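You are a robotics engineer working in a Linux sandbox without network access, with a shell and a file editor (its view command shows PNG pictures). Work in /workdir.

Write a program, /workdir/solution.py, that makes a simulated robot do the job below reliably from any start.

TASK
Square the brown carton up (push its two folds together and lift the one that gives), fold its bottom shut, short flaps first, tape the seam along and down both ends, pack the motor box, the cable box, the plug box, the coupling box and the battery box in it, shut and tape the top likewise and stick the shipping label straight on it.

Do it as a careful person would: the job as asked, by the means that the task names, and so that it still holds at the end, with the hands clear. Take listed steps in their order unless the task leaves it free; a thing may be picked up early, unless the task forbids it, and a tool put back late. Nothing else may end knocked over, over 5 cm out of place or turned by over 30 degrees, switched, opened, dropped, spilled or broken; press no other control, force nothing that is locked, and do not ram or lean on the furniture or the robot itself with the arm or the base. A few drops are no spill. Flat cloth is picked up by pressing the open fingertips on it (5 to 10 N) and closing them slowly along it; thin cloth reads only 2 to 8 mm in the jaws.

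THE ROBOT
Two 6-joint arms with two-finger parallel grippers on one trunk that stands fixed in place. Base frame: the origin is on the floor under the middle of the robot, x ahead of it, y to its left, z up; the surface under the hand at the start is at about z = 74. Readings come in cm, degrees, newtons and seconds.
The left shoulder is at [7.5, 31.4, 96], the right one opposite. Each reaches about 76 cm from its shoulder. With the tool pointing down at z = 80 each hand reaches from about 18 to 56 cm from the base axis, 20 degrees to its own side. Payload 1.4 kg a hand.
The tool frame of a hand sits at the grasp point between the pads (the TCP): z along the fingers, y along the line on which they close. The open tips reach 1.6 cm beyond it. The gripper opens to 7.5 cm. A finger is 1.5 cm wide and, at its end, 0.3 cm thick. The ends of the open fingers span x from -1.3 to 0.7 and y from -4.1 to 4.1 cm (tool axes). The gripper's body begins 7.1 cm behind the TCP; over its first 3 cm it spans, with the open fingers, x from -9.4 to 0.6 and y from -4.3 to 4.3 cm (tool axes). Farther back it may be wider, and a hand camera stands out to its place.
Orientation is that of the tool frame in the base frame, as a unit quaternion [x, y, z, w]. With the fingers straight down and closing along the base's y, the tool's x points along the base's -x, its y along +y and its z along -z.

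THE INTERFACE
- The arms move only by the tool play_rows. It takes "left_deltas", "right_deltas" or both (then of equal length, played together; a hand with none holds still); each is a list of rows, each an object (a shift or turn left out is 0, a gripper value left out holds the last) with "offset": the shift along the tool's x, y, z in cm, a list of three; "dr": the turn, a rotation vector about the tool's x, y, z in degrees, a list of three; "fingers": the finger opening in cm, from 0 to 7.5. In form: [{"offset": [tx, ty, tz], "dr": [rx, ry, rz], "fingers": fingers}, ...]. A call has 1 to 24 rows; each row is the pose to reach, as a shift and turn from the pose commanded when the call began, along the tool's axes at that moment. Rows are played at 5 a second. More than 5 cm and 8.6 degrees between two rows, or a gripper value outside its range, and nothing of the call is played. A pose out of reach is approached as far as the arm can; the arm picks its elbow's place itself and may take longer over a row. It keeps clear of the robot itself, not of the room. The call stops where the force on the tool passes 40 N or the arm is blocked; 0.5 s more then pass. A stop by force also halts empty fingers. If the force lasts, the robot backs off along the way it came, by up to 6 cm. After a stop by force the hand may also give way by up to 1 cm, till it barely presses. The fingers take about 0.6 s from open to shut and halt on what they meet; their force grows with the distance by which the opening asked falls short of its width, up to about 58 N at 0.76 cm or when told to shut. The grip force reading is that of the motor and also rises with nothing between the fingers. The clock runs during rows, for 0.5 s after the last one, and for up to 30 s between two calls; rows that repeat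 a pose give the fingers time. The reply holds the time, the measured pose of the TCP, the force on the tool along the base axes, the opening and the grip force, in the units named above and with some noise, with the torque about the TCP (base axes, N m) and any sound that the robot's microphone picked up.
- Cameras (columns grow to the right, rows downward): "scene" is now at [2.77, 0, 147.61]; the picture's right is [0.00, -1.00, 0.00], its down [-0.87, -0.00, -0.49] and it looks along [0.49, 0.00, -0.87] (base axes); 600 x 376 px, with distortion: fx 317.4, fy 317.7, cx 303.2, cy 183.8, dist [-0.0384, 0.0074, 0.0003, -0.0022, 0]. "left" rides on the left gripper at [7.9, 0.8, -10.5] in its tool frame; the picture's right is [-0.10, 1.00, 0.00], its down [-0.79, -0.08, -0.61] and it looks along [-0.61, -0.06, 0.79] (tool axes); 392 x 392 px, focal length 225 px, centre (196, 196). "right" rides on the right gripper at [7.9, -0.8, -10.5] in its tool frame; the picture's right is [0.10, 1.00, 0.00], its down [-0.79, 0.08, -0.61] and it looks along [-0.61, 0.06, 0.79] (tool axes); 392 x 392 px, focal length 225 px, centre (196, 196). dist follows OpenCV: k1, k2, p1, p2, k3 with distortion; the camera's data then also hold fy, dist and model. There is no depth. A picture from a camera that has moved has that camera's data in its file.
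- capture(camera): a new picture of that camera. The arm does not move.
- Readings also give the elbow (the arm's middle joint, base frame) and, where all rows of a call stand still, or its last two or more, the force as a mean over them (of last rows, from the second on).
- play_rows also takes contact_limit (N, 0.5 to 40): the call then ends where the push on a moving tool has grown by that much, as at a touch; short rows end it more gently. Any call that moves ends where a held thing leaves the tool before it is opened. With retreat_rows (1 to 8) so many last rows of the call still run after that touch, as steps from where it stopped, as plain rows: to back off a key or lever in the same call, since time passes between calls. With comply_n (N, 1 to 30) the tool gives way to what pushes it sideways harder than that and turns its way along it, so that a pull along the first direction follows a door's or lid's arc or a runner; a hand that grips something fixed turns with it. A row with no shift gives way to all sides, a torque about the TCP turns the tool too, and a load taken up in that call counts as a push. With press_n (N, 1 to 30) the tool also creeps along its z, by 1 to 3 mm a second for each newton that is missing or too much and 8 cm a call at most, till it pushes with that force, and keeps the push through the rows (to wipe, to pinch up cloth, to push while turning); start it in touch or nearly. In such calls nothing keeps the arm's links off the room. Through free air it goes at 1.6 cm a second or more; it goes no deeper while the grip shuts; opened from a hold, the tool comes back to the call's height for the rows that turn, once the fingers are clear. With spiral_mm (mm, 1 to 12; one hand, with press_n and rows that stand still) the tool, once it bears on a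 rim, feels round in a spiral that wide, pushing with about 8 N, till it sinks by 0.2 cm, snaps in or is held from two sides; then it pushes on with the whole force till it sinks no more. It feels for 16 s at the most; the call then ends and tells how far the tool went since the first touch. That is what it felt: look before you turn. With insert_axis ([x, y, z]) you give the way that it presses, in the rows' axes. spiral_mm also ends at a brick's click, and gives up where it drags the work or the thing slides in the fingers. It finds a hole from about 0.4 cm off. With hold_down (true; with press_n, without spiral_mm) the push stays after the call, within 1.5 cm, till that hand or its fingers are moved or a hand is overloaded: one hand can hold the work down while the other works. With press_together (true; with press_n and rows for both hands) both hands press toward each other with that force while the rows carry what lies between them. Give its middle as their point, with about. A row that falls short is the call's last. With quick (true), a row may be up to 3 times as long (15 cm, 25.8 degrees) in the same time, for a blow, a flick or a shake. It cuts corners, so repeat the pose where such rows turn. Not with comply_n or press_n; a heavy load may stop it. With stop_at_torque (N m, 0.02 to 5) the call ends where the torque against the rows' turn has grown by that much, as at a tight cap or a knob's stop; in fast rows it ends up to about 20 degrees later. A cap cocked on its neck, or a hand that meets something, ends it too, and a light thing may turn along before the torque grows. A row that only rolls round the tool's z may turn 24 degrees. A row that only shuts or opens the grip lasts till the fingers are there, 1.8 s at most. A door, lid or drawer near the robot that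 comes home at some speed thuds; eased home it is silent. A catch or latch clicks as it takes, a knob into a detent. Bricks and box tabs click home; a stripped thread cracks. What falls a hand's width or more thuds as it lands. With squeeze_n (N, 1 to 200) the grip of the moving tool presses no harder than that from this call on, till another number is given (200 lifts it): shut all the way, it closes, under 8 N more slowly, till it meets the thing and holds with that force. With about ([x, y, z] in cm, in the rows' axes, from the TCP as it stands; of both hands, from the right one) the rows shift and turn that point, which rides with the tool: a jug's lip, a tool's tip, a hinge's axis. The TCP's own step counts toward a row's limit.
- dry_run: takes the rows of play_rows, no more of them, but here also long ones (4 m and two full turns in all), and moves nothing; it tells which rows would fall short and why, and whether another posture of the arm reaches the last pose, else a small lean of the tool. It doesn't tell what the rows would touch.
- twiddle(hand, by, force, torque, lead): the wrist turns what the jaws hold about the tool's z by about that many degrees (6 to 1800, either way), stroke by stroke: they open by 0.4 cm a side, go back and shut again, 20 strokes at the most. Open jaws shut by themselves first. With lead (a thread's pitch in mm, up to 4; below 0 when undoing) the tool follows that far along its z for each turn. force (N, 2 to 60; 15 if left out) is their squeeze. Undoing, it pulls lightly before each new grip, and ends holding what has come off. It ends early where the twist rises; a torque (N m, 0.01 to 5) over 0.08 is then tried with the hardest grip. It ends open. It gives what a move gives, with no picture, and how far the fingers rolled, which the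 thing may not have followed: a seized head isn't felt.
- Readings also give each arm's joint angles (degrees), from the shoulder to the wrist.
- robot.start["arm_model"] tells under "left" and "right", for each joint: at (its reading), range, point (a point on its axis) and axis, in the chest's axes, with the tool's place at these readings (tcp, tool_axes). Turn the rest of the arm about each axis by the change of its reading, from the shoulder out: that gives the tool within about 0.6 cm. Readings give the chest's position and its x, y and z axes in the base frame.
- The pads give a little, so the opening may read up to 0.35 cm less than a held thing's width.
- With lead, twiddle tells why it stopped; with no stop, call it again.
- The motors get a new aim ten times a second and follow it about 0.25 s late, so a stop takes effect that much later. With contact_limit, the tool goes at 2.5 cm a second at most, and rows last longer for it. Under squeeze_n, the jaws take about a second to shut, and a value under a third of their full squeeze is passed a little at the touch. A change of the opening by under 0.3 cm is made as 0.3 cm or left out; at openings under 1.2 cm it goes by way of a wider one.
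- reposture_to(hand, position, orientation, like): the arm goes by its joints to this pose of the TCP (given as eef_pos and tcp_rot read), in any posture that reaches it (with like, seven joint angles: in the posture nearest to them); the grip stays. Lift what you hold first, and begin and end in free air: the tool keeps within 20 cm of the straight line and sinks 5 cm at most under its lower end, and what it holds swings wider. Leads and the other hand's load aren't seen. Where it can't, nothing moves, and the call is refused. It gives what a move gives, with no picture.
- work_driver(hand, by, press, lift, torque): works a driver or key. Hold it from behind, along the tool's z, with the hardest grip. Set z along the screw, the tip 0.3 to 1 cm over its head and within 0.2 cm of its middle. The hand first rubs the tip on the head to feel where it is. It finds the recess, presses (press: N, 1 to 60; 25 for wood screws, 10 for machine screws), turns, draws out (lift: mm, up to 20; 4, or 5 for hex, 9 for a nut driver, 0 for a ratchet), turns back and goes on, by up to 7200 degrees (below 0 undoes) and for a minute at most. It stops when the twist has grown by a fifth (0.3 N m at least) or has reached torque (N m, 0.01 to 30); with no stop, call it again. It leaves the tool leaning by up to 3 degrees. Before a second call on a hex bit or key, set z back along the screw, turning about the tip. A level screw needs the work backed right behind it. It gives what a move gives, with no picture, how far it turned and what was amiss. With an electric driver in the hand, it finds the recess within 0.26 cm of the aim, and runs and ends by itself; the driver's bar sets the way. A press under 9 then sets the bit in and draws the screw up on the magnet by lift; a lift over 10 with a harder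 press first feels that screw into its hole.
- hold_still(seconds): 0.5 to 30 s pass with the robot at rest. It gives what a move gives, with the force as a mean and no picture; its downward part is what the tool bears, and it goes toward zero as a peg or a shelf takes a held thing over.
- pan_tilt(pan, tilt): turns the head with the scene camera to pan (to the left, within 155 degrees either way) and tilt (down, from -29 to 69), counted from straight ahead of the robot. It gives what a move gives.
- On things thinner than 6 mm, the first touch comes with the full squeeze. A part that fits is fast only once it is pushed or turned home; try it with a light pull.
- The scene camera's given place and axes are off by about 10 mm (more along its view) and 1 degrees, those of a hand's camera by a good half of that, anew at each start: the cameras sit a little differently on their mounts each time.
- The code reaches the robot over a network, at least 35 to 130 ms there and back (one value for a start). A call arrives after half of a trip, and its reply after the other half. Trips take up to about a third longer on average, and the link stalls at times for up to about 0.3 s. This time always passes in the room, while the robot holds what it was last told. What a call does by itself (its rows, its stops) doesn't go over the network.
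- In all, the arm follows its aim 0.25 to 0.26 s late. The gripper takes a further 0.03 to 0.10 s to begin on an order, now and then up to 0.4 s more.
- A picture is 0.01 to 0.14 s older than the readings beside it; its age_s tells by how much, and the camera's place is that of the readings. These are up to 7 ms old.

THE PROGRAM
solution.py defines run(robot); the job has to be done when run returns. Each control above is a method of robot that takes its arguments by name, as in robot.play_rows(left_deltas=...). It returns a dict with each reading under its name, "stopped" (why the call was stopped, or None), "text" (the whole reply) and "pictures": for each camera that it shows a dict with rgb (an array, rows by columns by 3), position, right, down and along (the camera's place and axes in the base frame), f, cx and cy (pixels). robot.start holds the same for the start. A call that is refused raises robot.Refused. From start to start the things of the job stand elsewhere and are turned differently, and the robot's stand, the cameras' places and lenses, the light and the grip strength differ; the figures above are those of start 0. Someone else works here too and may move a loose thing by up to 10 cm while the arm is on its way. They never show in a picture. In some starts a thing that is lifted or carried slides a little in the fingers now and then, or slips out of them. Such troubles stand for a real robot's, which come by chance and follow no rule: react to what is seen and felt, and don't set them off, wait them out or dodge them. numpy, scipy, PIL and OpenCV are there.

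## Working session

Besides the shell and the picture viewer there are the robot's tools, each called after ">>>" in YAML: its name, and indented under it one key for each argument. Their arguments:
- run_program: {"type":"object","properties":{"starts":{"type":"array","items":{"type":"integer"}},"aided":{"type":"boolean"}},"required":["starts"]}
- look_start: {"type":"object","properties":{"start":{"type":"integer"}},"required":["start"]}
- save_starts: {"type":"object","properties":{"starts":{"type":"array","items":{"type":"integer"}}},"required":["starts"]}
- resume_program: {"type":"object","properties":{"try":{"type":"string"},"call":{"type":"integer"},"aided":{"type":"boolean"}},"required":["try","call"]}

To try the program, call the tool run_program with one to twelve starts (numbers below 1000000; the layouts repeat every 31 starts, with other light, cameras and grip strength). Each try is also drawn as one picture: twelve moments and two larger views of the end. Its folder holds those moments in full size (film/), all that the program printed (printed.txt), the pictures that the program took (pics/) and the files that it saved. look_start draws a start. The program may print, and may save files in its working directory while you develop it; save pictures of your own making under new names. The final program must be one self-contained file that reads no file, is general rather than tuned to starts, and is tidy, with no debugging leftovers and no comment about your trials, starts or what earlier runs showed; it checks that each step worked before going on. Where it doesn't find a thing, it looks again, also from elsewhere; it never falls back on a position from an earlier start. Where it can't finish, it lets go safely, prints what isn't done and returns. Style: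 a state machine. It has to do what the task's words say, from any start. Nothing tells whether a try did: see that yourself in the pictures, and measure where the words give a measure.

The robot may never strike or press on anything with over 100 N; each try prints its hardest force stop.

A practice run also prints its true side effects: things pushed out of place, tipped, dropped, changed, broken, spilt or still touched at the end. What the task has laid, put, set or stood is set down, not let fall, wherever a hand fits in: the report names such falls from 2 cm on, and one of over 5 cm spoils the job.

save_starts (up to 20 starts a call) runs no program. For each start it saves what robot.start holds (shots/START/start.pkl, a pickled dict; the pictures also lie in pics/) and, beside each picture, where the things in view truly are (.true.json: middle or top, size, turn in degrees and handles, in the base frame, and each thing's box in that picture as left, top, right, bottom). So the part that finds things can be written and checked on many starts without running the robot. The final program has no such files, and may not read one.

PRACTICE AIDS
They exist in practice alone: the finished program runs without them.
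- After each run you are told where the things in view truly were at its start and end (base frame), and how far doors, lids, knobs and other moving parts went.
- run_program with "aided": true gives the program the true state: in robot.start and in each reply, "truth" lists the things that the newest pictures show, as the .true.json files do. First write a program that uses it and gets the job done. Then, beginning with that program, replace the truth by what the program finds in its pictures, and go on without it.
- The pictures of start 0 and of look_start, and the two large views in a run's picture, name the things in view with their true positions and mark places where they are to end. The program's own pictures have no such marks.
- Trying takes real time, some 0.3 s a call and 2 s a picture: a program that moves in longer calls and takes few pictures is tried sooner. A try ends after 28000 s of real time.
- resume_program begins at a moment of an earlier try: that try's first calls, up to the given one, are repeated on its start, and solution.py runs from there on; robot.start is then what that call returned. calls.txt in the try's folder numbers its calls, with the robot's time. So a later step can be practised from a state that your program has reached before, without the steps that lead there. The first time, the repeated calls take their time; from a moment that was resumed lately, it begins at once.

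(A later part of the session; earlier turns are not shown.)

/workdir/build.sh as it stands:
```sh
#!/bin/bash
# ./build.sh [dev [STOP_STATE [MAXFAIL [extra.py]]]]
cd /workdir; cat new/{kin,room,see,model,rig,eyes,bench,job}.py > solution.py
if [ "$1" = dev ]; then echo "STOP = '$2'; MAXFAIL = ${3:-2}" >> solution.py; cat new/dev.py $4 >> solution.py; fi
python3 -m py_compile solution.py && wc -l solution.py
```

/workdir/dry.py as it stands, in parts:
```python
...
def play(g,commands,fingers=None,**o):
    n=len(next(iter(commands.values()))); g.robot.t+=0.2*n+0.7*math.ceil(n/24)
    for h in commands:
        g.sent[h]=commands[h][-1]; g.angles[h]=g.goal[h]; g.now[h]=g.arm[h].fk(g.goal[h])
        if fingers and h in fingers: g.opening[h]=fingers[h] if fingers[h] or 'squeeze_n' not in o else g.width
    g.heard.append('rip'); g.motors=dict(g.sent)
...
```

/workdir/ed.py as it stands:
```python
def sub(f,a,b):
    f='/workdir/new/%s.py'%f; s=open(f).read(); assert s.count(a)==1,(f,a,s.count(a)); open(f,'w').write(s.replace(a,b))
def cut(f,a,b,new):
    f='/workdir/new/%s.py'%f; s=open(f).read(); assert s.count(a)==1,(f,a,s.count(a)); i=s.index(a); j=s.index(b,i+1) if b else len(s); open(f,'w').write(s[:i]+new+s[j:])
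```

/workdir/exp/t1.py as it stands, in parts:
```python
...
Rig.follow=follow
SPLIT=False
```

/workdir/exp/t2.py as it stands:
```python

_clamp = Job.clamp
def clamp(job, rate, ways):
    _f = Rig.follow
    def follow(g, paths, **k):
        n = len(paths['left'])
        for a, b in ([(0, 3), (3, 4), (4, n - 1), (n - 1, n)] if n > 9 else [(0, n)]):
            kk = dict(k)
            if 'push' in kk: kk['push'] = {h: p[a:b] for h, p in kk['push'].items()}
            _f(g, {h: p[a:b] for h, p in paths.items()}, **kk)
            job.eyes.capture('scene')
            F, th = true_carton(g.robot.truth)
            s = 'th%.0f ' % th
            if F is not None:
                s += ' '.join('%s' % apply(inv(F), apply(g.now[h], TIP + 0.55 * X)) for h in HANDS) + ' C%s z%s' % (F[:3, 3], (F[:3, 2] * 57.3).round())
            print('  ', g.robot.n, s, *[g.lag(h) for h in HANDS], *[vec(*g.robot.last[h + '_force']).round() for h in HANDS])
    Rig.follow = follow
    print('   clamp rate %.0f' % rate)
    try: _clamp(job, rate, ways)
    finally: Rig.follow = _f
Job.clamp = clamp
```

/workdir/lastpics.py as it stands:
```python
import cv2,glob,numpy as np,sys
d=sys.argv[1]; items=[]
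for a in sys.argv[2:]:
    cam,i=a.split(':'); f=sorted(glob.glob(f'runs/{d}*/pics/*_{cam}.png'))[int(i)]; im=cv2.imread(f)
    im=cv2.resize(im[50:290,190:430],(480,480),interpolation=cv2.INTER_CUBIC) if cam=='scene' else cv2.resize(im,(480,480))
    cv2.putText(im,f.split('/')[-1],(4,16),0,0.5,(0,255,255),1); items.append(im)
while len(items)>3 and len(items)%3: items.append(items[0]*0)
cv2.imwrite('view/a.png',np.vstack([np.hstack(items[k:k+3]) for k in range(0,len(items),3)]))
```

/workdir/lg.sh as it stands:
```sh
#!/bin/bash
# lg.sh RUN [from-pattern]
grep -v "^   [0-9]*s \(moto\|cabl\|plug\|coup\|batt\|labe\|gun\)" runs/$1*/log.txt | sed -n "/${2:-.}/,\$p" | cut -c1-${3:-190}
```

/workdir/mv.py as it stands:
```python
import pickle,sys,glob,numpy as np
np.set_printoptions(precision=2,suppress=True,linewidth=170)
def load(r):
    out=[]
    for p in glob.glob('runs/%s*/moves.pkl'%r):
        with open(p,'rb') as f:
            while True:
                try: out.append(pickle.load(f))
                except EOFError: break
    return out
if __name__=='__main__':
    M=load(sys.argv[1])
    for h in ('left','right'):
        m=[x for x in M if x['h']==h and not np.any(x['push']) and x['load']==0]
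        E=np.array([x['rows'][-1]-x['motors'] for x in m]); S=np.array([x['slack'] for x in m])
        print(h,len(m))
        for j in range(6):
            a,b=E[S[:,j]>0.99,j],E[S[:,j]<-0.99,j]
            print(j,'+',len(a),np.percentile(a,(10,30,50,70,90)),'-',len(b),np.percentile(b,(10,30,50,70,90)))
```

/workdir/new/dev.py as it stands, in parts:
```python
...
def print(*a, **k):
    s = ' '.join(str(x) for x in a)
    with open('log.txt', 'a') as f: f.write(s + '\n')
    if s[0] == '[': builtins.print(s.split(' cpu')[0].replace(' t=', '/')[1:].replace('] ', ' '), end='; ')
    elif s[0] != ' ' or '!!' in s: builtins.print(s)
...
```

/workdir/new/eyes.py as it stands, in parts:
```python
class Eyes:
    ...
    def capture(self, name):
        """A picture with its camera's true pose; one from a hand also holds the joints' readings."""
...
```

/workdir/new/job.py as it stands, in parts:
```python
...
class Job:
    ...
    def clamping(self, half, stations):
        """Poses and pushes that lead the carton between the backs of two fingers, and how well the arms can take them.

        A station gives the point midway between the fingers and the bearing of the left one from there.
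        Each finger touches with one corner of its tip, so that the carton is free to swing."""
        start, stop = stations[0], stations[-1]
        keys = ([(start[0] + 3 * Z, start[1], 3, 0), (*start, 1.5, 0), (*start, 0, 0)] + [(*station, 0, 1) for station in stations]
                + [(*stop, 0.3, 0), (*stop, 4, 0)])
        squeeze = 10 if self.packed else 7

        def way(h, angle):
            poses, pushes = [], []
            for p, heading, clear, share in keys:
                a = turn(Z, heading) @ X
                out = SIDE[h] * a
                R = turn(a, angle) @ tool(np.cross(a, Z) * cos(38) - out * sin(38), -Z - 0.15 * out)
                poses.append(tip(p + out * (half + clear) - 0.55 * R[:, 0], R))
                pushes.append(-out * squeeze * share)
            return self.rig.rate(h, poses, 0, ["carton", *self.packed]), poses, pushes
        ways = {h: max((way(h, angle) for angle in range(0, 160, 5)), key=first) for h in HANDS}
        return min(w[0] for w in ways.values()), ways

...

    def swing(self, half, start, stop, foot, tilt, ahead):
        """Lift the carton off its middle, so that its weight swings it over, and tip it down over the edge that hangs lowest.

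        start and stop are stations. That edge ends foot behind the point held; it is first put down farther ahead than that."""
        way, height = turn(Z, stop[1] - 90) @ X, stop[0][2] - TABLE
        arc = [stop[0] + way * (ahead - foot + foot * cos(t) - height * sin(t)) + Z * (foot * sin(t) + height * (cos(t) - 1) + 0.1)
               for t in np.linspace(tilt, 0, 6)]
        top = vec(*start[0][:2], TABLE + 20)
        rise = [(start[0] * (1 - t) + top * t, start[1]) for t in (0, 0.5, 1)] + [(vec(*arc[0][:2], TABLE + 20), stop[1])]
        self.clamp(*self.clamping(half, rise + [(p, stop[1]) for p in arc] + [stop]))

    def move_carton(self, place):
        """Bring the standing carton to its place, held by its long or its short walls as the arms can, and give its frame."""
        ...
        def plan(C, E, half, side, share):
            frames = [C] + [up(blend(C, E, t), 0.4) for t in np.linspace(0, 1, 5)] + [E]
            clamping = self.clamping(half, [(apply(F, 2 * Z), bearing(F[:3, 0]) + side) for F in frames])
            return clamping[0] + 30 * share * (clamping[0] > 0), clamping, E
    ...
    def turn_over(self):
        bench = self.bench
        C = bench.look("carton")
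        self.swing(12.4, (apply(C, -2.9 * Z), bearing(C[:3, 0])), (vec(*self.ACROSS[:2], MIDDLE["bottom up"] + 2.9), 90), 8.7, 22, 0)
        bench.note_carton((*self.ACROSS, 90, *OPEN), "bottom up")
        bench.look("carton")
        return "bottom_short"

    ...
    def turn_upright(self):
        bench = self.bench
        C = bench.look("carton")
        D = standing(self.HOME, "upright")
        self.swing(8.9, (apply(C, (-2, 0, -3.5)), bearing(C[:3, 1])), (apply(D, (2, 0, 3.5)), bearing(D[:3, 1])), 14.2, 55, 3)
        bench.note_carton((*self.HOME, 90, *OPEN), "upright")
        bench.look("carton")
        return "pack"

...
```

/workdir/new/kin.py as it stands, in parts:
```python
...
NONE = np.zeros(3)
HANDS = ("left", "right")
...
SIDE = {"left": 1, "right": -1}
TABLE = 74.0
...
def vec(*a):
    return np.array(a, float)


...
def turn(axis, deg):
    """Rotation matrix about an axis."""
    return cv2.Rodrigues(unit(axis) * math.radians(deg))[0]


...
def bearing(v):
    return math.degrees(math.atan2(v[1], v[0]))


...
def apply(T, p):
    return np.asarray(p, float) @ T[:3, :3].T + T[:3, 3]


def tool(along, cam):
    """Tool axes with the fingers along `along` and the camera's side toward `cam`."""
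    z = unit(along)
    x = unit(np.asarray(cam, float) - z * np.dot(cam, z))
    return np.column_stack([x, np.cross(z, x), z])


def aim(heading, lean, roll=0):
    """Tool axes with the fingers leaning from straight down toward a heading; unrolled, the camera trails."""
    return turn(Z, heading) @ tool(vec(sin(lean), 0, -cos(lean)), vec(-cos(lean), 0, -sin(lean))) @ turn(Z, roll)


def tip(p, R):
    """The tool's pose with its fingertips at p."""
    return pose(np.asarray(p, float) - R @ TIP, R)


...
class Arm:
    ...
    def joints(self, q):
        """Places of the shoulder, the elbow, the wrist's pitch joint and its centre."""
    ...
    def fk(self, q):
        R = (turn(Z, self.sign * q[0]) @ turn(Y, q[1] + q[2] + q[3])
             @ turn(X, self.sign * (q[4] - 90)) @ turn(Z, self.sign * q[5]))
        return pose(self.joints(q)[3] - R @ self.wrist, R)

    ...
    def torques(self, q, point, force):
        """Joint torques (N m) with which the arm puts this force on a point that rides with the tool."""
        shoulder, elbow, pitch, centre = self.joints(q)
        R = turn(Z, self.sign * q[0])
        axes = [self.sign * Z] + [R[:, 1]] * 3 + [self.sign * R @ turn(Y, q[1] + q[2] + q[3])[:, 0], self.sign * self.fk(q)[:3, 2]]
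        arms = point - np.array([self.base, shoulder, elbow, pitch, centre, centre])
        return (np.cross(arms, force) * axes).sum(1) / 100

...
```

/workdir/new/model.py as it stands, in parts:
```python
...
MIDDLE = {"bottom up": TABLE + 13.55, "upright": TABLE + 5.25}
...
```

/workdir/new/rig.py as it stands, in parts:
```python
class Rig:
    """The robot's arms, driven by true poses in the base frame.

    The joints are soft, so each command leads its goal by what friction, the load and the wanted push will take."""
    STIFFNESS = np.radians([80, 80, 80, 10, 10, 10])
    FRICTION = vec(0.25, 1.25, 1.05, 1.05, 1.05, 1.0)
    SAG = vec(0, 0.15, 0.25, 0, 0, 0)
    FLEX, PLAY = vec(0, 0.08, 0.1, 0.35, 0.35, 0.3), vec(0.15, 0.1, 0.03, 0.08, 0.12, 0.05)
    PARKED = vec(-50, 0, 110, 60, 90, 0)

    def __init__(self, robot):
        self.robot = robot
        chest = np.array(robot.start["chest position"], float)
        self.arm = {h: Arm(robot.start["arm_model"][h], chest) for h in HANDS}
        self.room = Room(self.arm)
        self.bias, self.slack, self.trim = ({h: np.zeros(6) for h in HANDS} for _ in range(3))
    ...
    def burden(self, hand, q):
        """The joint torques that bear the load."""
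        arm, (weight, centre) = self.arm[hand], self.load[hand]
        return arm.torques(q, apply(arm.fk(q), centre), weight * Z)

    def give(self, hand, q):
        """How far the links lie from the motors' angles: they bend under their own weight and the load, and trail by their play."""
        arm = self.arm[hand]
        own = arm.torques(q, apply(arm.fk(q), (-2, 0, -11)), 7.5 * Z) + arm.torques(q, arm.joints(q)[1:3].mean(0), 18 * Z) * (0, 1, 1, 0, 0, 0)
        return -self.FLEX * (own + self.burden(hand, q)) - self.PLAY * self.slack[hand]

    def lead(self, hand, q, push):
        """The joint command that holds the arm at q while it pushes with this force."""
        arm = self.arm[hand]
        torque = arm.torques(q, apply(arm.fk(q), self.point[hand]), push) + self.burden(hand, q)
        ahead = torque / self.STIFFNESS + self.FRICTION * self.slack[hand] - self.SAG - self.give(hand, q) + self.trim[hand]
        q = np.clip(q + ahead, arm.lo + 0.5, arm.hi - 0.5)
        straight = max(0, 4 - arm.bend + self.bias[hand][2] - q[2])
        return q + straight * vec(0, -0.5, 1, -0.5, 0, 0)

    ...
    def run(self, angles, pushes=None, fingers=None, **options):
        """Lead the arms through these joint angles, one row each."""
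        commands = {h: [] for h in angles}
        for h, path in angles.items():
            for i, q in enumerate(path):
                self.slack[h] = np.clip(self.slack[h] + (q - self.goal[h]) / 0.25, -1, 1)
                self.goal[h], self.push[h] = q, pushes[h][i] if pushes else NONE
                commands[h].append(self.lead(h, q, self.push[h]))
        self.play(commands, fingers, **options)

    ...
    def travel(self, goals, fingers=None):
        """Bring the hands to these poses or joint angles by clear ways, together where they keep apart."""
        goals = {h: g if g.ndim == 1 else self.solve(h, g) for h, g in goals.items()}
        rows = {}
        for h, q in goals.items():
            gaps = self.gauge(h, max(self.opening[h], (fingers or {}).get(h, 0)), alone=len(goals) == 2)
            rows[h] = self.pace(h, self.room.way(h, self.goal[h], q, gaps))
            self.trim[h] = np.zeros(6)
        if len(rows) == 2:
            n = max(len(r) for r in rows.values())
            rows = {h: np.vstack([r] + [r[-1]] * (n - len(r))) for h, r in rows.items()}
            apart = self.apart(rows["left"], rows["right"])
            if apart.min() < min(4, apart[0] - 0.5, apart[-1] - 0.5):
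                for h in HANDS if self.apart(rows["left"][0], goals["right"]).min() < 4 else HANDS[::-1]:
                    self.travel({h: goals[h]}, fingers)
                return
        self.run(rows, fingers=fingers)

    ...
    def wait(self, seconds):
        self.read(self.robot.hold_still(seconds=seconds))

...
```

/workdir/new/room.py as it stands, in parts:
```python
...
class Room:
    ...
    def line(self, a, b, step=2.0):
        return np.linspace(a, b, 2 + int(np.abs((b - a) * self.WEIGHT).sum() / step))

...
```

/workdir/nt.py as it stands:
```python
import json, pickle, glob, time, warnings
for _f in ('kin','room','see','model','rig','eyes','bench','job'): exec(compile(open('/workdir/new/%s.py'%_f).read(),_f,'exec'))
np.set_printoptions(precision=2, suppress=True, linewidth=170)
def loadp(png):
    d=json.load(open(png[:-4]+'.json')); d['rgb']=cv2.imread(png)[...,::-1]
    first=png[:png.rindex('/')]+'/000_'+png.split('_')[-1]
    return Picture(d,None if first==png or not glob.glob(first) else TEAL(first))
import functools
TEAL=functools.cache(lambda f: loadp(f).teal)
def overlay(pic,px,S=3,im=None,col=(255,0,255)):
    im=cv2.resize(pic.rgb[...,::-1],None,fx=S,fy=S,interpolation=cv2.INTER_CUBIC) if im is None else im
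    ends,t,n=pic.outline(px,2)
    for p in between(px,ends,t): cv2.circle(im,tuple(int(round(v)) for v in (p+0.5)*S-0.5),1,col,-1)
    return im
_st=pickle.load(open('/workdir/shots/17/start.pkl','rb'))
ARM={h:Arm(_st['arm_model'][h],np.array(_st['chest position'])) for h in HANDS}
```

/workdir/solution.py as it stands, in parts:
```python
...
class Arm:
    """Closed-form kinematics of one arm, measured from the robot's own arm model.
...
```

```bash
cd /workdir; cat > /tmp/e.py <<'EOF'
from ed import *
sub('rig', """    FRICTION = vec(0.25, 1.25, 1.05, 1.05, 1.05, 1.0)
    SAG = vec(0, 0.15, 0.25, 0, 0, 0)
""", """    FRICTION, DRAG = vec(0.47, 0.33, 0.42, 0.9, 0.9, 0.9), vec(0.14, 0.14, 0.15, 0.6, 0.6, 0.6)
    SAG = vec(0, 0.08, 0.3, 0, 0, 0)
""")
cut('rig', "    def give(self", "        q = np.clip(q + ahead", '''    def weight(self, hand, q):
        """The joint torques that bear the arm itself and the load."""
        arm = self.arm[hand]
        own = arm.torques(q, apply(arm.fk(q), (-2, 0, -11)), 7.5 * Z) + arm.torques(q, arm.joints(q)[1:3].mean(0), 18 * Z) * (0, 1, 1, 0, 0, 0)
        return own + self.burden(hand, q)

    def give(self, hand, q):
        """How far the links lie from the motors' angles: they bend under the weight and trail by their play."""
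        return -self.FLEX * self.weight(hand, q) - self.PLAY * self.slack[hand]

    def lead(self, hand, q, push):
        """The joint command that holds the arm at q while it pushes with this force."""
        arm = self.arm[hand]
        torque = arm.torques(q, apply(arm.fk(q), self.point[hand]), push)
        friction = (self.FRICTION + self.DRAG * np.abs(torque + self.weight(hand, q))) * self.slack[hand]
        ahead = (torque + self.burden(hand, q)) / self.STIFFNESS + friction - self.SAG - self.give(hand, q) + self.trim[hand]
''')
sub('rig', """                self.goal[h], self.push[h] = q, pushes[h][i] if pushes else NONE
""", """                self.trim[h] = self.trim[h] * np.exp(-np.abs(q - self.goal[h]) / 3)
                self.goal[h], self.push[h] = q, pushes[h][i] if pushes else NONE
""")
sub('rig', """            self.trim[h] = np.zeros(6)
        if len(rows)""", """        if len(rows)""")
# spin back in
sub('job', """        A station gives the point midway between the fingers and the bearing of the left one from there.
""", """        A station gives the point midway between the fingers, the bearing of the left one from there, and their spin about that line.
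""")
sub('job', "(start[0] + 3 * Z, start[1], 3, 0)", "(start[0] + 3 * Z, *start[1:], 3, 0)")
sub('job', "for p, heading, clear, share in keys:", "for p, heading, spin, clear, share in keys:")
sub('job', "R = turn(a, angle) @ tool(", "R = turn(a, angle + spin) @ tool(")
sub('job', "squeeze = 10 if self.packed else 7", "squeeze = 10 if self.packed else 6.5")
sub('job', "def swing(self, half, start, stop, foot, tilt, ahead):", "def swing(self, half, start, stop, foot, ahead):")
sub('job', "for t in np.linspace(tilt, 0, 6)]", "for t in np.linspace(bearing((height, foot)) - 3, 0, 6)]")
sub('job', """        rise = [(start[0] * (1 - t) + top * t, start[1]) for t in (0, 0.5, 1)] + [(vec(*arc[0][:2], TABLE + 20), stop[1])]
        self.clamp(*self.clamping(half, rise + [(p, stop[1]) for p in arc] + [stop]))""",
"""        rise = [(start[0] * (1 - t) + top * t, *start[1:]) for t in (0, 0.5, 1)]
        self.clamp(*self.clamping(half, rise + [(p, *stop[1:]) for p in [vec(*arc[0][:2], top[2]), *arc, stop[0]]]))""")
sub('job', "bearing(F[:3, 0]) + side) for F in frames]", "bearing(F[:3, 0]) + side, 0) for F in frames]")
sub('job', """bearing(C[:3, 0])), (vec(*self.ACROSS[:2], MIDDLE["bottom up"] + 2.9), 90), 8.7, 22, 0)""", """bearing(C[:3, 0]), 0), (vec(*self.ACROSS[:2], MIDDLE["bottom up"] + 2.9), 90, 0), 8.7, 0)""")
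sub('job', """(apply(C, (-2, 0, -3.5)), bearing(C[:3, 1])), (apply(D, (2, 0, 3.5)), bearing(D[:3, 1])), 14.2, 55, 3)""",
 """(apply(C, (-2.6, 0, -3.2)), bearing(C[:3, 1]), 0), (apply(D, (2.6, 0, 3.2)), bearing(D[:3, 1]), 30), 14.8, 3)""")
EOF
python3 /tmp/e.py; ./build.sh; timeout 900 python3 dry.py 0 12 15 2>&1 | tail -30 | cut -c1-200; ./build.sh dev none 2 "exp/t2.py"
```

```text
1752 solution.py
0 792s cpu 30  | mot cab bat plu  / mot cab plu cou bat  
12 819s cpu 22 square(m1 c2.3 a18.9) | mot bat plu  / mot cab cab plu cou cou bat  
15 798s cpu 22 tape_bottom(m22 c-3.5 a0.4) tape_top(m22 c-3.5 a1.2) | cab plu  / mot mot cab plu cou bat bat  
1897 solution.py
```

>>> resume_program:
  try: "074_start48"
  call: 288
  aided: true

```text
start 48: the program ran to its end; ended at 939 s after 262 calls; force stops 0; side effects: none; picture: runs/075_start48/film.png
truly, at the start (base frame, cm): brown carton middle [39.0, 8.5, 74.2], turned -90.0 degrees; motor box middle [26.4, 36.3, 76.1], turned -177.0 degrees; brown carton inside top [34.5, 8.5, 82.8], turned -90.0 degrees; cable box middle [61.4, 12.4, 75.8], turned 146.0 degrees; plug box middle [38.8, 33.5, 75.6], turned -85.0 degrees; coupling box middle [60.5, 40.1, 76.0], turned -95.0 degrees; battery box middle [65.4, 28.4, 75.3], turned -27.0 degrees; shipping label middle [64.5, -33.0, 81.5], turned -90.0 degrees; brown carton back bottom flap middle [29.6, -8.5, 75.2], turned to 0.0 degrees (shut 90.0, open 0.0); brown carton front bottom flap middle [29.6, 8.5, 74.2], turned to 0.0 degrees (shut 90.0, open 0.0); brown carton left bottom flap middle [30.0, 12.0, 74.9], turned to 0.0 degrees (shut 90.0, open 0.0); brown carton back wall middle [39.0, -8.5, 75.2], turned to 178.0 degrees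 (shut 90.0, open 0.0); brown carton left wall middle [39.0, 12.0, 74.9], turned to 2.0 degrees (shut 90.0, open 0.0); brown carton left top flap middle [48.0, 12.0, 74.9], turned to 0.0 degrees (shut 90.0, open 0.0); brown carton back top flap middle [48.4, -8.5, 75.2], turned to 0.0 degrees (shut 90.0, open 0.0); brown carton front top flap middle [48.4, 8.5, 74.2], turned to 0.0 degrees (shut 90.0, open 0.0)
truly, at the end (base frame, cm): brown carton middle [35.4, 9.6, 79.2], turned 117.0 degrees; plug box middle [50.7, 10.3, 76.3], turned -64.0 degrees; battery box middle [43.5, 4.6, 76.0], turned -152.0 degrees; shipping label middle [64.5, -33.0, 81.5], turned -90.0 degrees; red tape gun middle [30.7, -40.4, 76.9], turned 35.0 degrees; brown carton right wall middle [37.4, 24.7, 79.2], turned to 87.8 degrees (shut 90.0, open 0.0); brown carton right top flap middle [39.5, 20.9, 83.9], turned to 90.0 degrees (shut 90.0, open 0.0); brown carton back top flap middle [46.7, 16.1, 84.3], turned to 90.0 degrees (shut 90.0, open 0.0); brown carton front top flap middle [39.2, 11.6, 84.3], turned to 90.3 degrees (shut 90.0, open 0.0)
truly, parts that move: brown carton back bottom flap turns from 90 (shut) to 0 (open) degrees: 0 at the start, -1.5 to 90.3 on the way, 90 at the end; brown carton front bottom flap turns from 90 (shut) to 0 (open) degrees: 0 at the start, -1.5 to 90.4 on the way, 90.1 at the end; brown carton left bottom flap turns from 90 (shut) to 0 (open) degrees: 0 at the start, 0 to 158.4 on the way, 89.7 at the end; brown carton back wall turns from 90 (shut) to 0 (open) degrees: 178 at the start, 45 to 178 on the way, 92.2 at the end; brown carton left wall turns from 90 (shut) to 0 (open) degrees: 2 at the start, 2 to 135 on the way, 87.8 at the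 end; brown carton left top flap turns from 90 (shut) to 0 (open) degrees: 0 at the start, -1.5 to 125.8 on the way, 90 at the end; brown carton back top flap turns from 90 (shut) to 0 (open) degrees: 0 at the start, -1.8 to 90.3 on the way, 90 at the end; brown carton front top flap turns from 90 (shut) to 0 (open) degrees: 0 at the start, -3.4 to 90.3 on the way, 90.3 at the end
289/474 turn_upright; 311/507 pack; 337/547 pack; 366/593 pack; 393/642 pack; 423/688 pack; 445/725 top_short; 456/754 top_long; 479/802 tape_top; Could not tape the top: no tape came off along the far end.
510/864 tape_top;    !! call 534 short {'right': (array([ 68.,  44.,   0.,  61.,   4., 136.,  -8.]), array([ 40.4,  22.6, 104.6]))}
Could not tape the top: a move was cut short (right hand out of reach, approached as far as the arm can: row 12 (row 12: the arm would meet the other arm; short by 0.5 cm and 1.0 degrees)).
   !! call 538 heard snap
550/939 tape_top;
```

```bash
cd /workdir; ./lg.sh 075
```

```text
[289 t=474] turn_upright cpu1
   290s carton [ 43   0 -32  93  90  91  93  90]  q0.82
   clamp rate 24
   295 th88 [ 3.  10.5  3.3] [  2.6 -10.6   3.8] C[42.9 -0.5 87.6] z[ -0.  -0. -57.] [-0.1  0.  -0.1] [-0.3 -0.2 -0.5] [2. 2. 4.] [1. 0. 3.]
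   298 th88 [2.8 8.7 3.4] [ 2.4 -8.6  3. ] C[43.  -0.5 87.6] z[ -0.  -0. -57.] [-0.1 -0.3 -0.1] [0.2 0.2 0.3] [ 8.  7. -3.] [ -9. -11.   1.]
   300 th88 [2.7 8.7 4. ] [ 2.6 -8.6  2.9] C[36.5  3.8 89.8] z[-35.  27.  37.] [-0.5  0.1 -0.3] [0.3 0.1 0.4] [-4.  2. -2.] [-8. -5. -2.]
   302 th88 [2.6 8.6 4.1] [ 2.6 -8.7  2.9] C[36.2  4.2 86.9] z[-30.  25.  42.] [-0.4  0.1 -0.3] [0.4 0.2 0.4] [3. 4. 2.] [-3. -2.  3.]
   304 th88 [2.7 8.6 3.7] [ 2.7 -8.4  3. ] C[45.2 -2.2 79.3] z[ 0.  0. 57.] [-0.5 -0.7  0.4] [ 0.2 -0.2 -0.1] [-6.  8.  2.] [-10.  -6.   1.]
   306 th88 [2.8 8.6 3.5] [ 2.8 -8.5  3. ] C[43.   0.1 79.4] z[ 1.  1. 57.] [ 0.2 -0.4  0.3] [0.2 0.5 0.1] [12.  3. -2.] [ 3. -5. -3.]
   308 th88 [ 2.6 13.   3.2] [  3.3 -12.9   3. ] C[43.   0.2 79.2] z[ 0. -0. 57.] [ 0.2  0.1 -0.1] [ 0.2 -0.1 -0.2] [-9.  0.  1.] [ 5.  0. -3.]
   310s carton [ 43   0 -34  89   1   1   3   2]  q0.80
[311 t=507] pack cpu4
   312s carton [ 43   0 -34  88   1   2   3   2]  q0.82
   314H moto(26 37 3)e(0.0 0.2 -0.0 -0) q0.99
   326 held motor [-0.1  0.1 -0.4] [ 0.  -0.5  0.2] q0.68
[337 t=547] pack cpu6
   339s carton [ 43   0 -34  88   1   2   3   2]  q0.81
   344H cabl(41 48 29)e(-0.1 0.2 -0.1 1) q0.99
   356 held cable [-0.1  0.1 -0.4] [0.1 0.2 0.8] q0.60
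[366 t=593] pack cpu8
   368s carton [ 43   0 -34  88   1   1   3   1]  q0.86
   373H plug(39 33 -84)e(-0.0 -0.3 -0.2 1) q0.97
   386 held plug [-0.3  0.2 -0.5] [ 0.2 -2.4 -0.2] q0.68
[393 t=642] pack cpu10
   395s carton [ 43   0 -34  88   1   2   3   1]  q0.86
   400H coup(61 40 -5)e(0.4 0.2 -0.5 0) q0.90
   410 held coupling [ 0.2  0.1 -0.7] [-0.   0.9  0.4] q0.76
[423 t=688] pack cpu12
   425s carton [ 43   0 -34  88   1   2   3   1]  q0.86
   430H batt(51 33 3)e(0.3 0.3 -0.1 -1) q0.95
   437 held battery [-0.   0.1 -0.5] [0.1 1.3 0.1] q0.70
[445 t=725] top_short cpu14
   447s carton [ 43   0 -34  88   1   0   3   1]  q0.83
[456 t=754] top_long cpu16
   458s carton [ 43   0 -34  89   0  70   2  69]  q0.90
[479 t=802] tape_top cpu18
   481s carton [ 43   0 -33  88  55  90  53  90]  q0.91
   483H gun(31 -40 35)e(0.3 -0.2 0.0 1) q0.75
   493s carton [ 43   0 -34  88  53  91  54  90] e[0.1 0.3 0. ] 0 tilt0 th88 bt52 ft53 lb90 lt89 rt89 q0.71
   494 held gun [0.2 0.  0.2] [ 0.1  3.1 -0.1] q0.91
Could not tape the top: no tape came off along the far end.
[510 t=864] tape_top cpu21
   511s carton [ 43  14 -62  88  90  90  92  90] e[-0.1  0.   0. ] 1 tilt0 th88 bt42 ft53 rt89 q0.88
   513H gun(32 -40 35)e(0.2 -0.3 0.0 1) q0.73
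   523s carton [ 43  14 -63  87  90  90  95  90] e[-0.   0.1  0. ] -0 tilt0 th88 bt42 ft53 lb90 lt89 rt89 q0.77
   524 held gun [ 0.2  0.  -0.3] [0.4 0.6 0.3] q0.91
   !! call 534 short {'right': (array([ 68.,  44.,   0.,  61.,   4., 136.,  -8.]), array([ 40.4,  22.6, 104.6]))}
Could not tape the top: a move was cut short (right hand out of reach, approached as far as the arm can: row 12 (row 12: the arm would meet the other arm; short by 0.5 cm and 1.0 degrees)).
   !! call 538 heard snap
[550 t=939] tape_top cpu25
```

View /workdir/runs/075_start48/film.png

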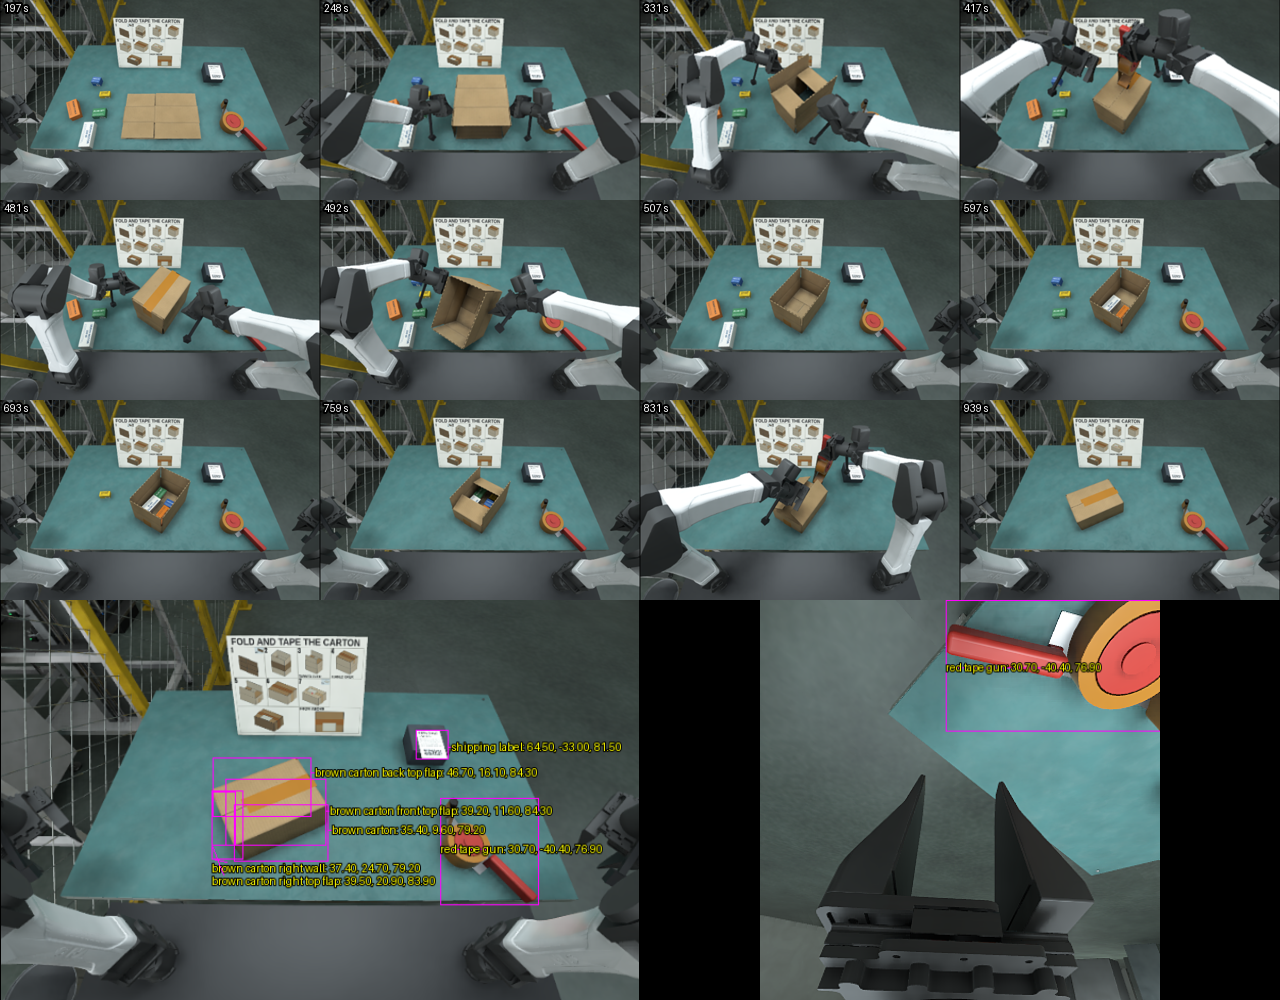

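```bash
cd /workdir; python3 - <<'EOF'
from mv import *
np.set_printoptions(precision=1)
import solution as S, pickle
st=pickle.load(open('shots/48/start.pkl','rb'))
arm={h:S.Arm(st['arm_model'][h],np.array(st['chest position'])) for h in S.HANDS}
for x in load('075'):
    if 492<x['n']<510: print(x['n'],x['h'][0],len(x['rows']),arm[x['h']].fk(x['angles'])[:3,3],'lag',x['lag'],'P',x['push'],'F',np.round(x['F']))
EOF
```

```text
495 l 10 [35.6  4.5 85.8] lag [-0.5 -0.3  0.1] P [ -0.  -0. -14.] F [ 0.  1. 18.]
496 r 3 [58.3 -8.6 98.3] lag [-0.1 -0.1 -0.1] P [0. 0. 0.] F [10.  2. -5.]
497 r 9 [ 56.8  -7.2 102.9] lag [-0.3  0.8  0.4] P [-5.   3.3  1. ] F [ 4. -4. -9.]
498 l 2 [35.6  4.6 85.8] lag [-0.5 -0.2  0.1] P [ -0.  -0. -14.] F [-0.  0. 18.]
499 l 9 [35.6  4.4 89.6] lag [ 0.  -0.2 -0.2] P [0. 0. 0.] F [ 0.  1. -3.]
500 r 9 [ 53.2  -3.7 110.5] lag [-0.7  0.9  0.5] P [0. 0. 0.] F [-1.  2. -8.]
502 r 32 [ 27.4 -44.3  80.8] lag [0.1 0.1 0.1] P [0. 0. 0.] F [ 4. -4. -6.]
503 r 4 [ 27.6 -43.9  77.1] lag [-0.1  0.1 -0. ] P [0. 0. 0.] F [-1. -1. -1.]
504 r 3 [ 28.3 -44.1  76.3] lag [ 0.6 -0.1  0.9] P [0. 0. 0.] F [-1. -1.  2.]
505 r 1 [ 28.2 -44.1  76.1] lag [ 0.7 -0.1  0.3] P [ 0.  0. -1.] F [-1. -2.  3.]
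506 r 3 [ 27.7 -44.2  75.8] lag [ 0.  -0.2 -0.1] P [ 0.  0. -1.] F [ 0. -1.  4.]
507 r 2 [ 27.6 -44.1  75.7] lag [-0.  -0.2 -0.2] P [ 0.  0. -1.] F [-2.  0.  2.]
508 r 4 [ 27.  -45.3  81.8] lag [ 0.4 -0.7  0.1] P [0. 0. 0.] F [ 1.  3. -3.]
509 l 17 [23.2 50.8 95.1] lag [-0.1  0.2 -0.1] P [0. 0. 0.] F [-0. -2. -4.]
509 r 17 [ 23.4 -50.7  95.3] lag [ 0.1 -0.1  0. ] P [0. 0. 0.] F [-1. -0. -4.]
```

```bash
cd /workdir; sed -i 's/^SPLIT=False/SPLIT=True/' exp/t1.py; ./build.sh dev return_gun 1 "exp/t1.py"; grep -n "^49[4-9] \|^50[0-3] " runs/075_start48/calls.txt | head; awk '$2>826 && $2<845' runs/075_start48/calls.txt
```

```text
1895 solution.py
494:494 830.8 s capture
495:495 834.0 s play_rows
496:496 835.3 s play_rows
497:497 838.2 s play_rows
498:498 839.1 s play_rows
499:499 841.6 s play_rows
500:500 844.0 s play_rows
501:501 849.7 s play_rows
502:502 851.9 s play_rows
503:503 853.3 s play_rows
489 827.4 s play_rows
490 828.4 s play_rows
491 829.4 s play_rows
492 830.4 s play_rows
493 830.5 s capture
494 830.8 s capture
495 834.0 s play_rows
496 835.3 s play_rows
497 838.2 s play_rows
498 839.1 s play_rows
499 841.6 s play_rows
500 844.0 s play_rows
```

>>> resume_program:
  try: "075_start48"
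  call: 479
  aided: true

```text
start 48: the program ran to its end; ended at 913 s after 74 calls; force stops 0; side effects: none; picture: runs/076_start48/film.png
truly, at the start (base frame, cm): brown carton middle [39.0, 8.5, 74.2], turned -90.0 degrees; motor box middle [26.4, 36.3, 76.1], turned -177.0 degrees; brown carton inside top [34.5, 8.5, 82.8], turned -90.0 degrees; cable box middle [61.4, 12.4, 75.8], turned 146.0 degrees; plug box middle [38.8, 33.5, 75.6], turned -85.0 degrees; coupling box middle [60.5, 40.1, 76.0], turned -95.0 degrees; battery box middle [65.4, 28.4, 75.3], turned -27.0 degrees; shipping label middle [64.5, -33.0, 81.5], turned -90.0 degrees; brown carton back bottom flap middle [29.6, -8.5, 75.2], turned to 0.0 degrees (shut 90.0, open 0.0); brown carton front bottom flap middle [29.6, 8.5, 74.2], turned to 0.0 degrees (shut 90.0, open 0.0); brown carton left bottom flap middle [30.0, 12.0, 74.9], turned to 0.0 degrees (shut 90.0, open 0.0); brown carton back wall middle [39.0, -8.5, 75.2], turned to 178.0 degrees (shut 90.0, open 0.0); brown carton left wall middle [39.0, 12.0, 74.9], turned to 2.0 degrees (shut 90.0, open 0.0); brown carton left top flap middle [48.0, 12.0, 74.9], turned to 0.0 degrees (shut 90.0, open 0.0); brown carton back top flap middle [48.4, -8.5, 75.2], turned to 0.0 degrees (shut 90.0, open 0.0); brown carton front top flap middle [48.4, 8.5, 74.2], turned to 0.0 degrees (shut 90.0, open 0.0)
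truly, at the end (base frame, cm): brown carton middle [38.3, -7.2, 79.2], turned 146.0 degrees; motor box middle [42.8, 6.0, 76.8], turned 143.0 degrees; cable box middle [37.1, -0.6, 76.5], turned 145.0 degrees; plug box middle [51.4, 0.6, 76.3], turned -35.0 degrees; coupling box middle [43.8, -4.6, 76.7], turned -123.0 degrees; battery box middle [47.9, -7.8, 76.0], turned -123.0 degrees; shipping label middle [64.5, -33.0, 81.5], turned -90.0 degrees; red tape gun middle [31.2, -40.0, 76.9], turned 33.0 degrees
truly, parts that move: brown carton back bottom flap turns from 90 (shut) to 0 (open) degrees: 0 at the start, 0 to 90.3 on the way, 90 at the end; brown carton front bottom flap turns from 90 (shut) to 0 (open) degrees: 0 at the start, 0 to 90.3 on the way, 90 at the end; brown carton left bottom flap turns from 90 (shut) to 0 (open) degrees: 0 at the start, 0 to 93.3 on the way, 89.7 at the end; brown carton back wall turns from 90 (shut) to 0 (open) degrees: 178 at the start, 92.2 to 178 on the way, 92.2 at the end; brown carton left wall turns from 90 (shut) to 0 (open) degrees: 2 at the start, 2 to 87.8 on the way, 87.8 at the end; brown carton left top flap turns from 90 (shut) to 0 (open) degrees: 0 at the start, -1.5 to 125.8 on the way, 90 at the end; brown carton back top flap turns from 90 (shut) to 0 (open) degrees: 0 at the start, 0 to 90.3 on the way, 90.3 at the end; brown carton front top flap turns from 90 (shut) to 0 (open) degrees: 0 at the start, -0.2 to 90.3 on the way, 90.2 at the end
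480/804 tape_top;    !! call 538 heard snap
553/913 return_gun;
```

```bash
cd /workdir; ./lg.sh 076
```

```text
[480 t=804] tape_top cpu1
   482s carton [ 43   0 -33  88  54  90  53  90]  q0.91
   484H gun(31 -40 35)e(0.3 -0.2 0.0 1) q0.76
   494s carton [ 43   0 -34  88  52  91  54  90] e[0.1 0.3 0.1] 0 tilt0 th88 bt52 ft53 lt89 rt89 q0.80
   495 held gun [0.2 0.  0. ] [ 0.   2.1 -0.1] q0.85
   498 aim [15.   0.  -5.3] [0. 0. 0.] read [14.9  0.1 -5.3] true [15.2  0.8 -4.8] 93 F [ 8.  6. -5.] [] None
   500 aim [13.6 -0.1 -5.3] [0. 0. 0.] read [13.4  0.2 -5.4] true [13.7  0.9 -4.9] 93 F [ 8.  7. -5.] [] None
   502 aim [13.5 -0.1 -5.3] [-6. -0.  0.] read [12.9  0.3 -5.2] true [13.8  1.  -4.8] 93 F [11.  5. -5.] [] None
   504 aim [13.5 -0.1 -1.2] [-6. -0.  1.] read [12.9  0.5 -0.7] true [13.6  1.  -0. ] 93 F [ 6. -1. -9.] ['rip'] None
   506 aim [13.5 -0.4 -0.6] [-3. -0.  1.] read [8.2 0.1 0.9] true [8.2 0.8 1.3] 85 F [ 1.  3. -6.] [] None
   508 aim [13.3 -0.4  1.2] [-1.5 -0.   1. ] read [11.1  0.   1.7] true [11.6  0.6  2.1] 92 F [-1. -1. -8.] [] None
   510 aim [12.  -0.4  1.6] [-0.5  0.   0. ] read [11.3 -0.2  1.6] true [11.6  0.4  1.9] 95 F [ 8.  7. -2.] [] None
   512 aim [11.7 -0.2  1.2] [-0.5  0.  -7. ] read [11.2 -0.7  0.6] true [11.6  0.1  1.1] 96 F [7. 5. 4.] ['rip'] None
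   514 aim [ 8.  -0.2  1.2] [-1.  0. -8.] read [ 7.4 -0.6  0.6] true [7.8 0.5 1.2] 100 F [4. 4. 4.] ['rip'] None
   516 aim [ 2.  -0.2  1.2] [-1.  0. -8.] read [ 1.4 -0.7  0.6] true [1.7 0.4 1.2] 100 F [4. 5. 4.] ['rip'] None
   519 aim [-4.   0.2  1.2] [-1.  0. -8.] read [-4.9 -0.1  0.8] true [-4.5  1.   1.3] 120 F [1. 0. 6.] ['rip, rip'] None
   521 aim [-10.5   0.3   1.1] [-1.  0. -7.] read [-10.9   0.2   0.9] true [-10.4   1.2   1.2] 149 F [ 5. -5.  4.] ['rip, rip'] None
   525 aim [-11.5   0.2   1.1] [-1.  0. -6.] read [-11.9   0.3   1. ] true [-11.4   1.2   1.2] 151 F [ 5. -5.  2.] [] None
   527 aim [-13.   -0.    0.8] [-0.7  0.  -3. ] read [-14.1  -0.   -0.6] true [-13.8   1.1  -0.6] 148 F [ 4. -5. -4.] [] None
   529 aim [-13.7   0.   -1.2] [ 0.5 -0.  -1. ] read [-14.1  -0.3  -2.4] true [-13.7   0.6  -2.4] 149 F [ 5. -4. -2.] [] None
   531 aim [-13.5   0.   -1.6] [ 7.  -0.  -0.5] read [-13.3  -0.6  -2. ] true [-13.5   0.4  -2.1] 149 F [-7.  1. -1.] ['rip'] None
   533 aim [-13.5   0.4  -5.5] [ 8. -0. -1.] read [-13.3  -0.   -6.3] true [-13.4   1.1  -6.4] 149 F [-9. -2.  0.] ['rip, snap, rip'] None
   535 aim [-13.5   0.4  -5.5] [0. 0. 0.] read [-13.8   0.3  -6.2] true [-13.6   1.3  -6.5] 148 F [-0. -1. -1.] [] None
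   537 aim [-17.    0.4  -5.3] [0. 0. 0.] read [-17.2   0.6  -4.9] true [-17.    1.5  -5.1] 143 F [ 2. -0. -8.] [] None
   !! call 538 heard snap
   539 aim [-23.    0.4  -4. ] [0. 0. 0.] read [-22.8   0.6  -3.7] true [-23.    1.7  -3.8] 120 F [ -1.  -1. -10.] ['snap'] None
   552s carton [ 43   0 -33  88  89  91  90  90]  q0.86
[553 t=913] return_gun cpu8
```

```bash
cd /workdir; cat > exp/t4.py <<'EOF'

def ends(job):
    b, g = job.bench, job.rig
    C = job.move_carton((42, 0, -90))
    for h in HANDS:
        a = SIDE[h] * Y
        g.travel({h: tip(C[:3, 3] + a * 19 + Z * 3, aim(-90 * SIDE[h], 25))}, {h: 7.5}); g.wait(0.5)
        job.eyes.capture(h)
    raise SystemExit
def patch(job): ends(job)
EOF
./build.sh dev none 1 "exp/t4.py"
```

```text
1886 solution.py
```

>>> resume_program:
  try: "076_start48"
  call: 553
  aided: true

```text
start 48: the program ran to its end; ended at 976 s after 34 calls; force stops 0; side effects: none; picture: runs/077_start48/film.png
truly, at the start (base frame, cm): brown carton middle [39.0, 8.5, 74.2], turned -90.0 degrees; motor box middle [26.4, 36.3, 76.1], turned -177.0 degrees; brown carton inside top [34.5, 8.5, 82.8], turned -90.0 degrees; cable box middle [61.4, 12.4, 75.8], turned 146.0 degrees; plug box middle [38.8, 33.5, 75.6], turned -85.0 degrees; coupling box middle [60.5, 40.1, 76.0], turned -95.0 degrees; battery box middle [65.4, 28.4, 75.3], turned -27.0 degrees; shipping label middle [64.5, -33.0, 81.5], turned -90.0 degrees; brown carton back bottom flap middle [29.6, -8.5, 75.2], turned to 0.0 degrees (shut 90.0, open 0.0); brown carton front bottom flap middle [29.6, 8.5, 74.2], turned to 0.0 degrees (shut 90.0, open 0.0); brown carton left bottom flap middle [30.0, 12.0, 74.9], turned to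 0.0 degrees (shut 90.0, open 0.0); brown carton back wall middle [39.0, -8.5, 75.2], turned to 178.0 degrees (shut 90.0, open 0.0); brown carton left wall middle [39.0, 12.0, 74.9], turned to 2.0 degrees (shut 90.0, open 0.0); brown carton left top flap middle [48.0, 12.0, 74.9], turned to 0.0 degrees (shut 90.0, open 0.0); brown carton back top flap middle [48.4, -8.5, 75.2], turned to 0.0 degrees (shut 90.0, open 0.0); brown carton front top flap middle [48.4, 8.5, 74.2], turned to 0.0 degrees (shut 90.0, open 0.0)
truly, at the end (base frame, cm): brown carton middle [33.1, 0.1, 79.2], turned 89.0 degrees; brown carton right wall middle [42.0, 12.4, 79.2], turned to 87.8 degrees (shut 90.0, open 0.0); brown carton left wall middle [41.5, -12.0, 79.2], turned to 87.8 degrees (shut 90.0, open 0.0); brown carton right top flap middle [42.1, 8.1, 83.9], turned to 89.9 degrees (shut 90.0, open 0.0); brown carton left top flap middle [41.4, -7.6, 83.9], turned to 89.9 degrees (shut 90.0, open 0.0); brown carton left bottom flap middle [41.4, -7.6, 74.5], turned to 89.7 degrees (shut 90.0, open 0.0); brown carton back top flap middle [46.1, 0.5, 84.3], turned to 90.2 degrees (shut 90.0, open 0.0); brown carton front top flap middle [37.4, 0.0, 84.3], turned to 90.2 degrees (shut 90.0, open 0.0); red tape gun middle [31.2, -40.0, 76.9], turned 33.0 degrees; brown carton back wall middle [50.4, 0.4, 79.2], turned to 92.2 degrees (shut 90.0, open 0.0); brown carton front bottom flap middle [37.4, 0.0, 74.2], turned to 90.0 degrees (shut 90.0, open 0.0); label feeder middle [67.1, -33.0, 77.7], turned -90.0 degrees; carton leaflet middle [83.9, 8.0, 87.3], turned -90.0 degrees
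truly, parts that move: brown carton back bottom flap turns from 90 (shut) to 0 (open) degrees: 0 at the start, 0 to 0 on the way, 0 at the end; brown carton front bottom flap turns from 90 (shut) to 0 (open) degrees: 0 at the start, 0 to 90 on the way, 90 at the end; brown carton left bottom flap turns from 90 (shut) to 0 (open) degrees: 0 at the start, 0 to 89.7 on the way, 89.7 at the end; brown carton back wall turns from 90 (shut) to 0 (open) degrees: 178 at the start, 92.2 to 178 on the way, 92.2 at the end; brown carton left wall turns from 90 (shut) to 0 (open) degrees: 2 at the start, 2 to 87.8 on the way, 87.8 at the end; brown carton left top flap turns from 90 (shut) to 0 (open) degrees: 0 at the start, 0 to 90 on the way, 89.9 at the end; brown carton back top flap turns from 90 (shut) to 0 (open) degrees: 0 at the start, 0 to 90.3 on the way, 90.2 at the end; brown carton front top flap turns from 90 (shut) to 0 (open) degrees: 0 at the start, 0 to 90.3 on the way, 90.2 at the end
```

```bash
cd /workdir; ./lg.sh 077; python3 lastpics.py 077 scene:0 scene:-1 left:-1 right:-1
```

```text
   554s carton [ 43   0 -33  88  88  92  90  90]  q0.87
   569s carton [ 42   1 -75  88  88  92  93  90]  q0.87
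   581s carton [ 42   0 -91  87  88  92  96  90]  q0.88
```

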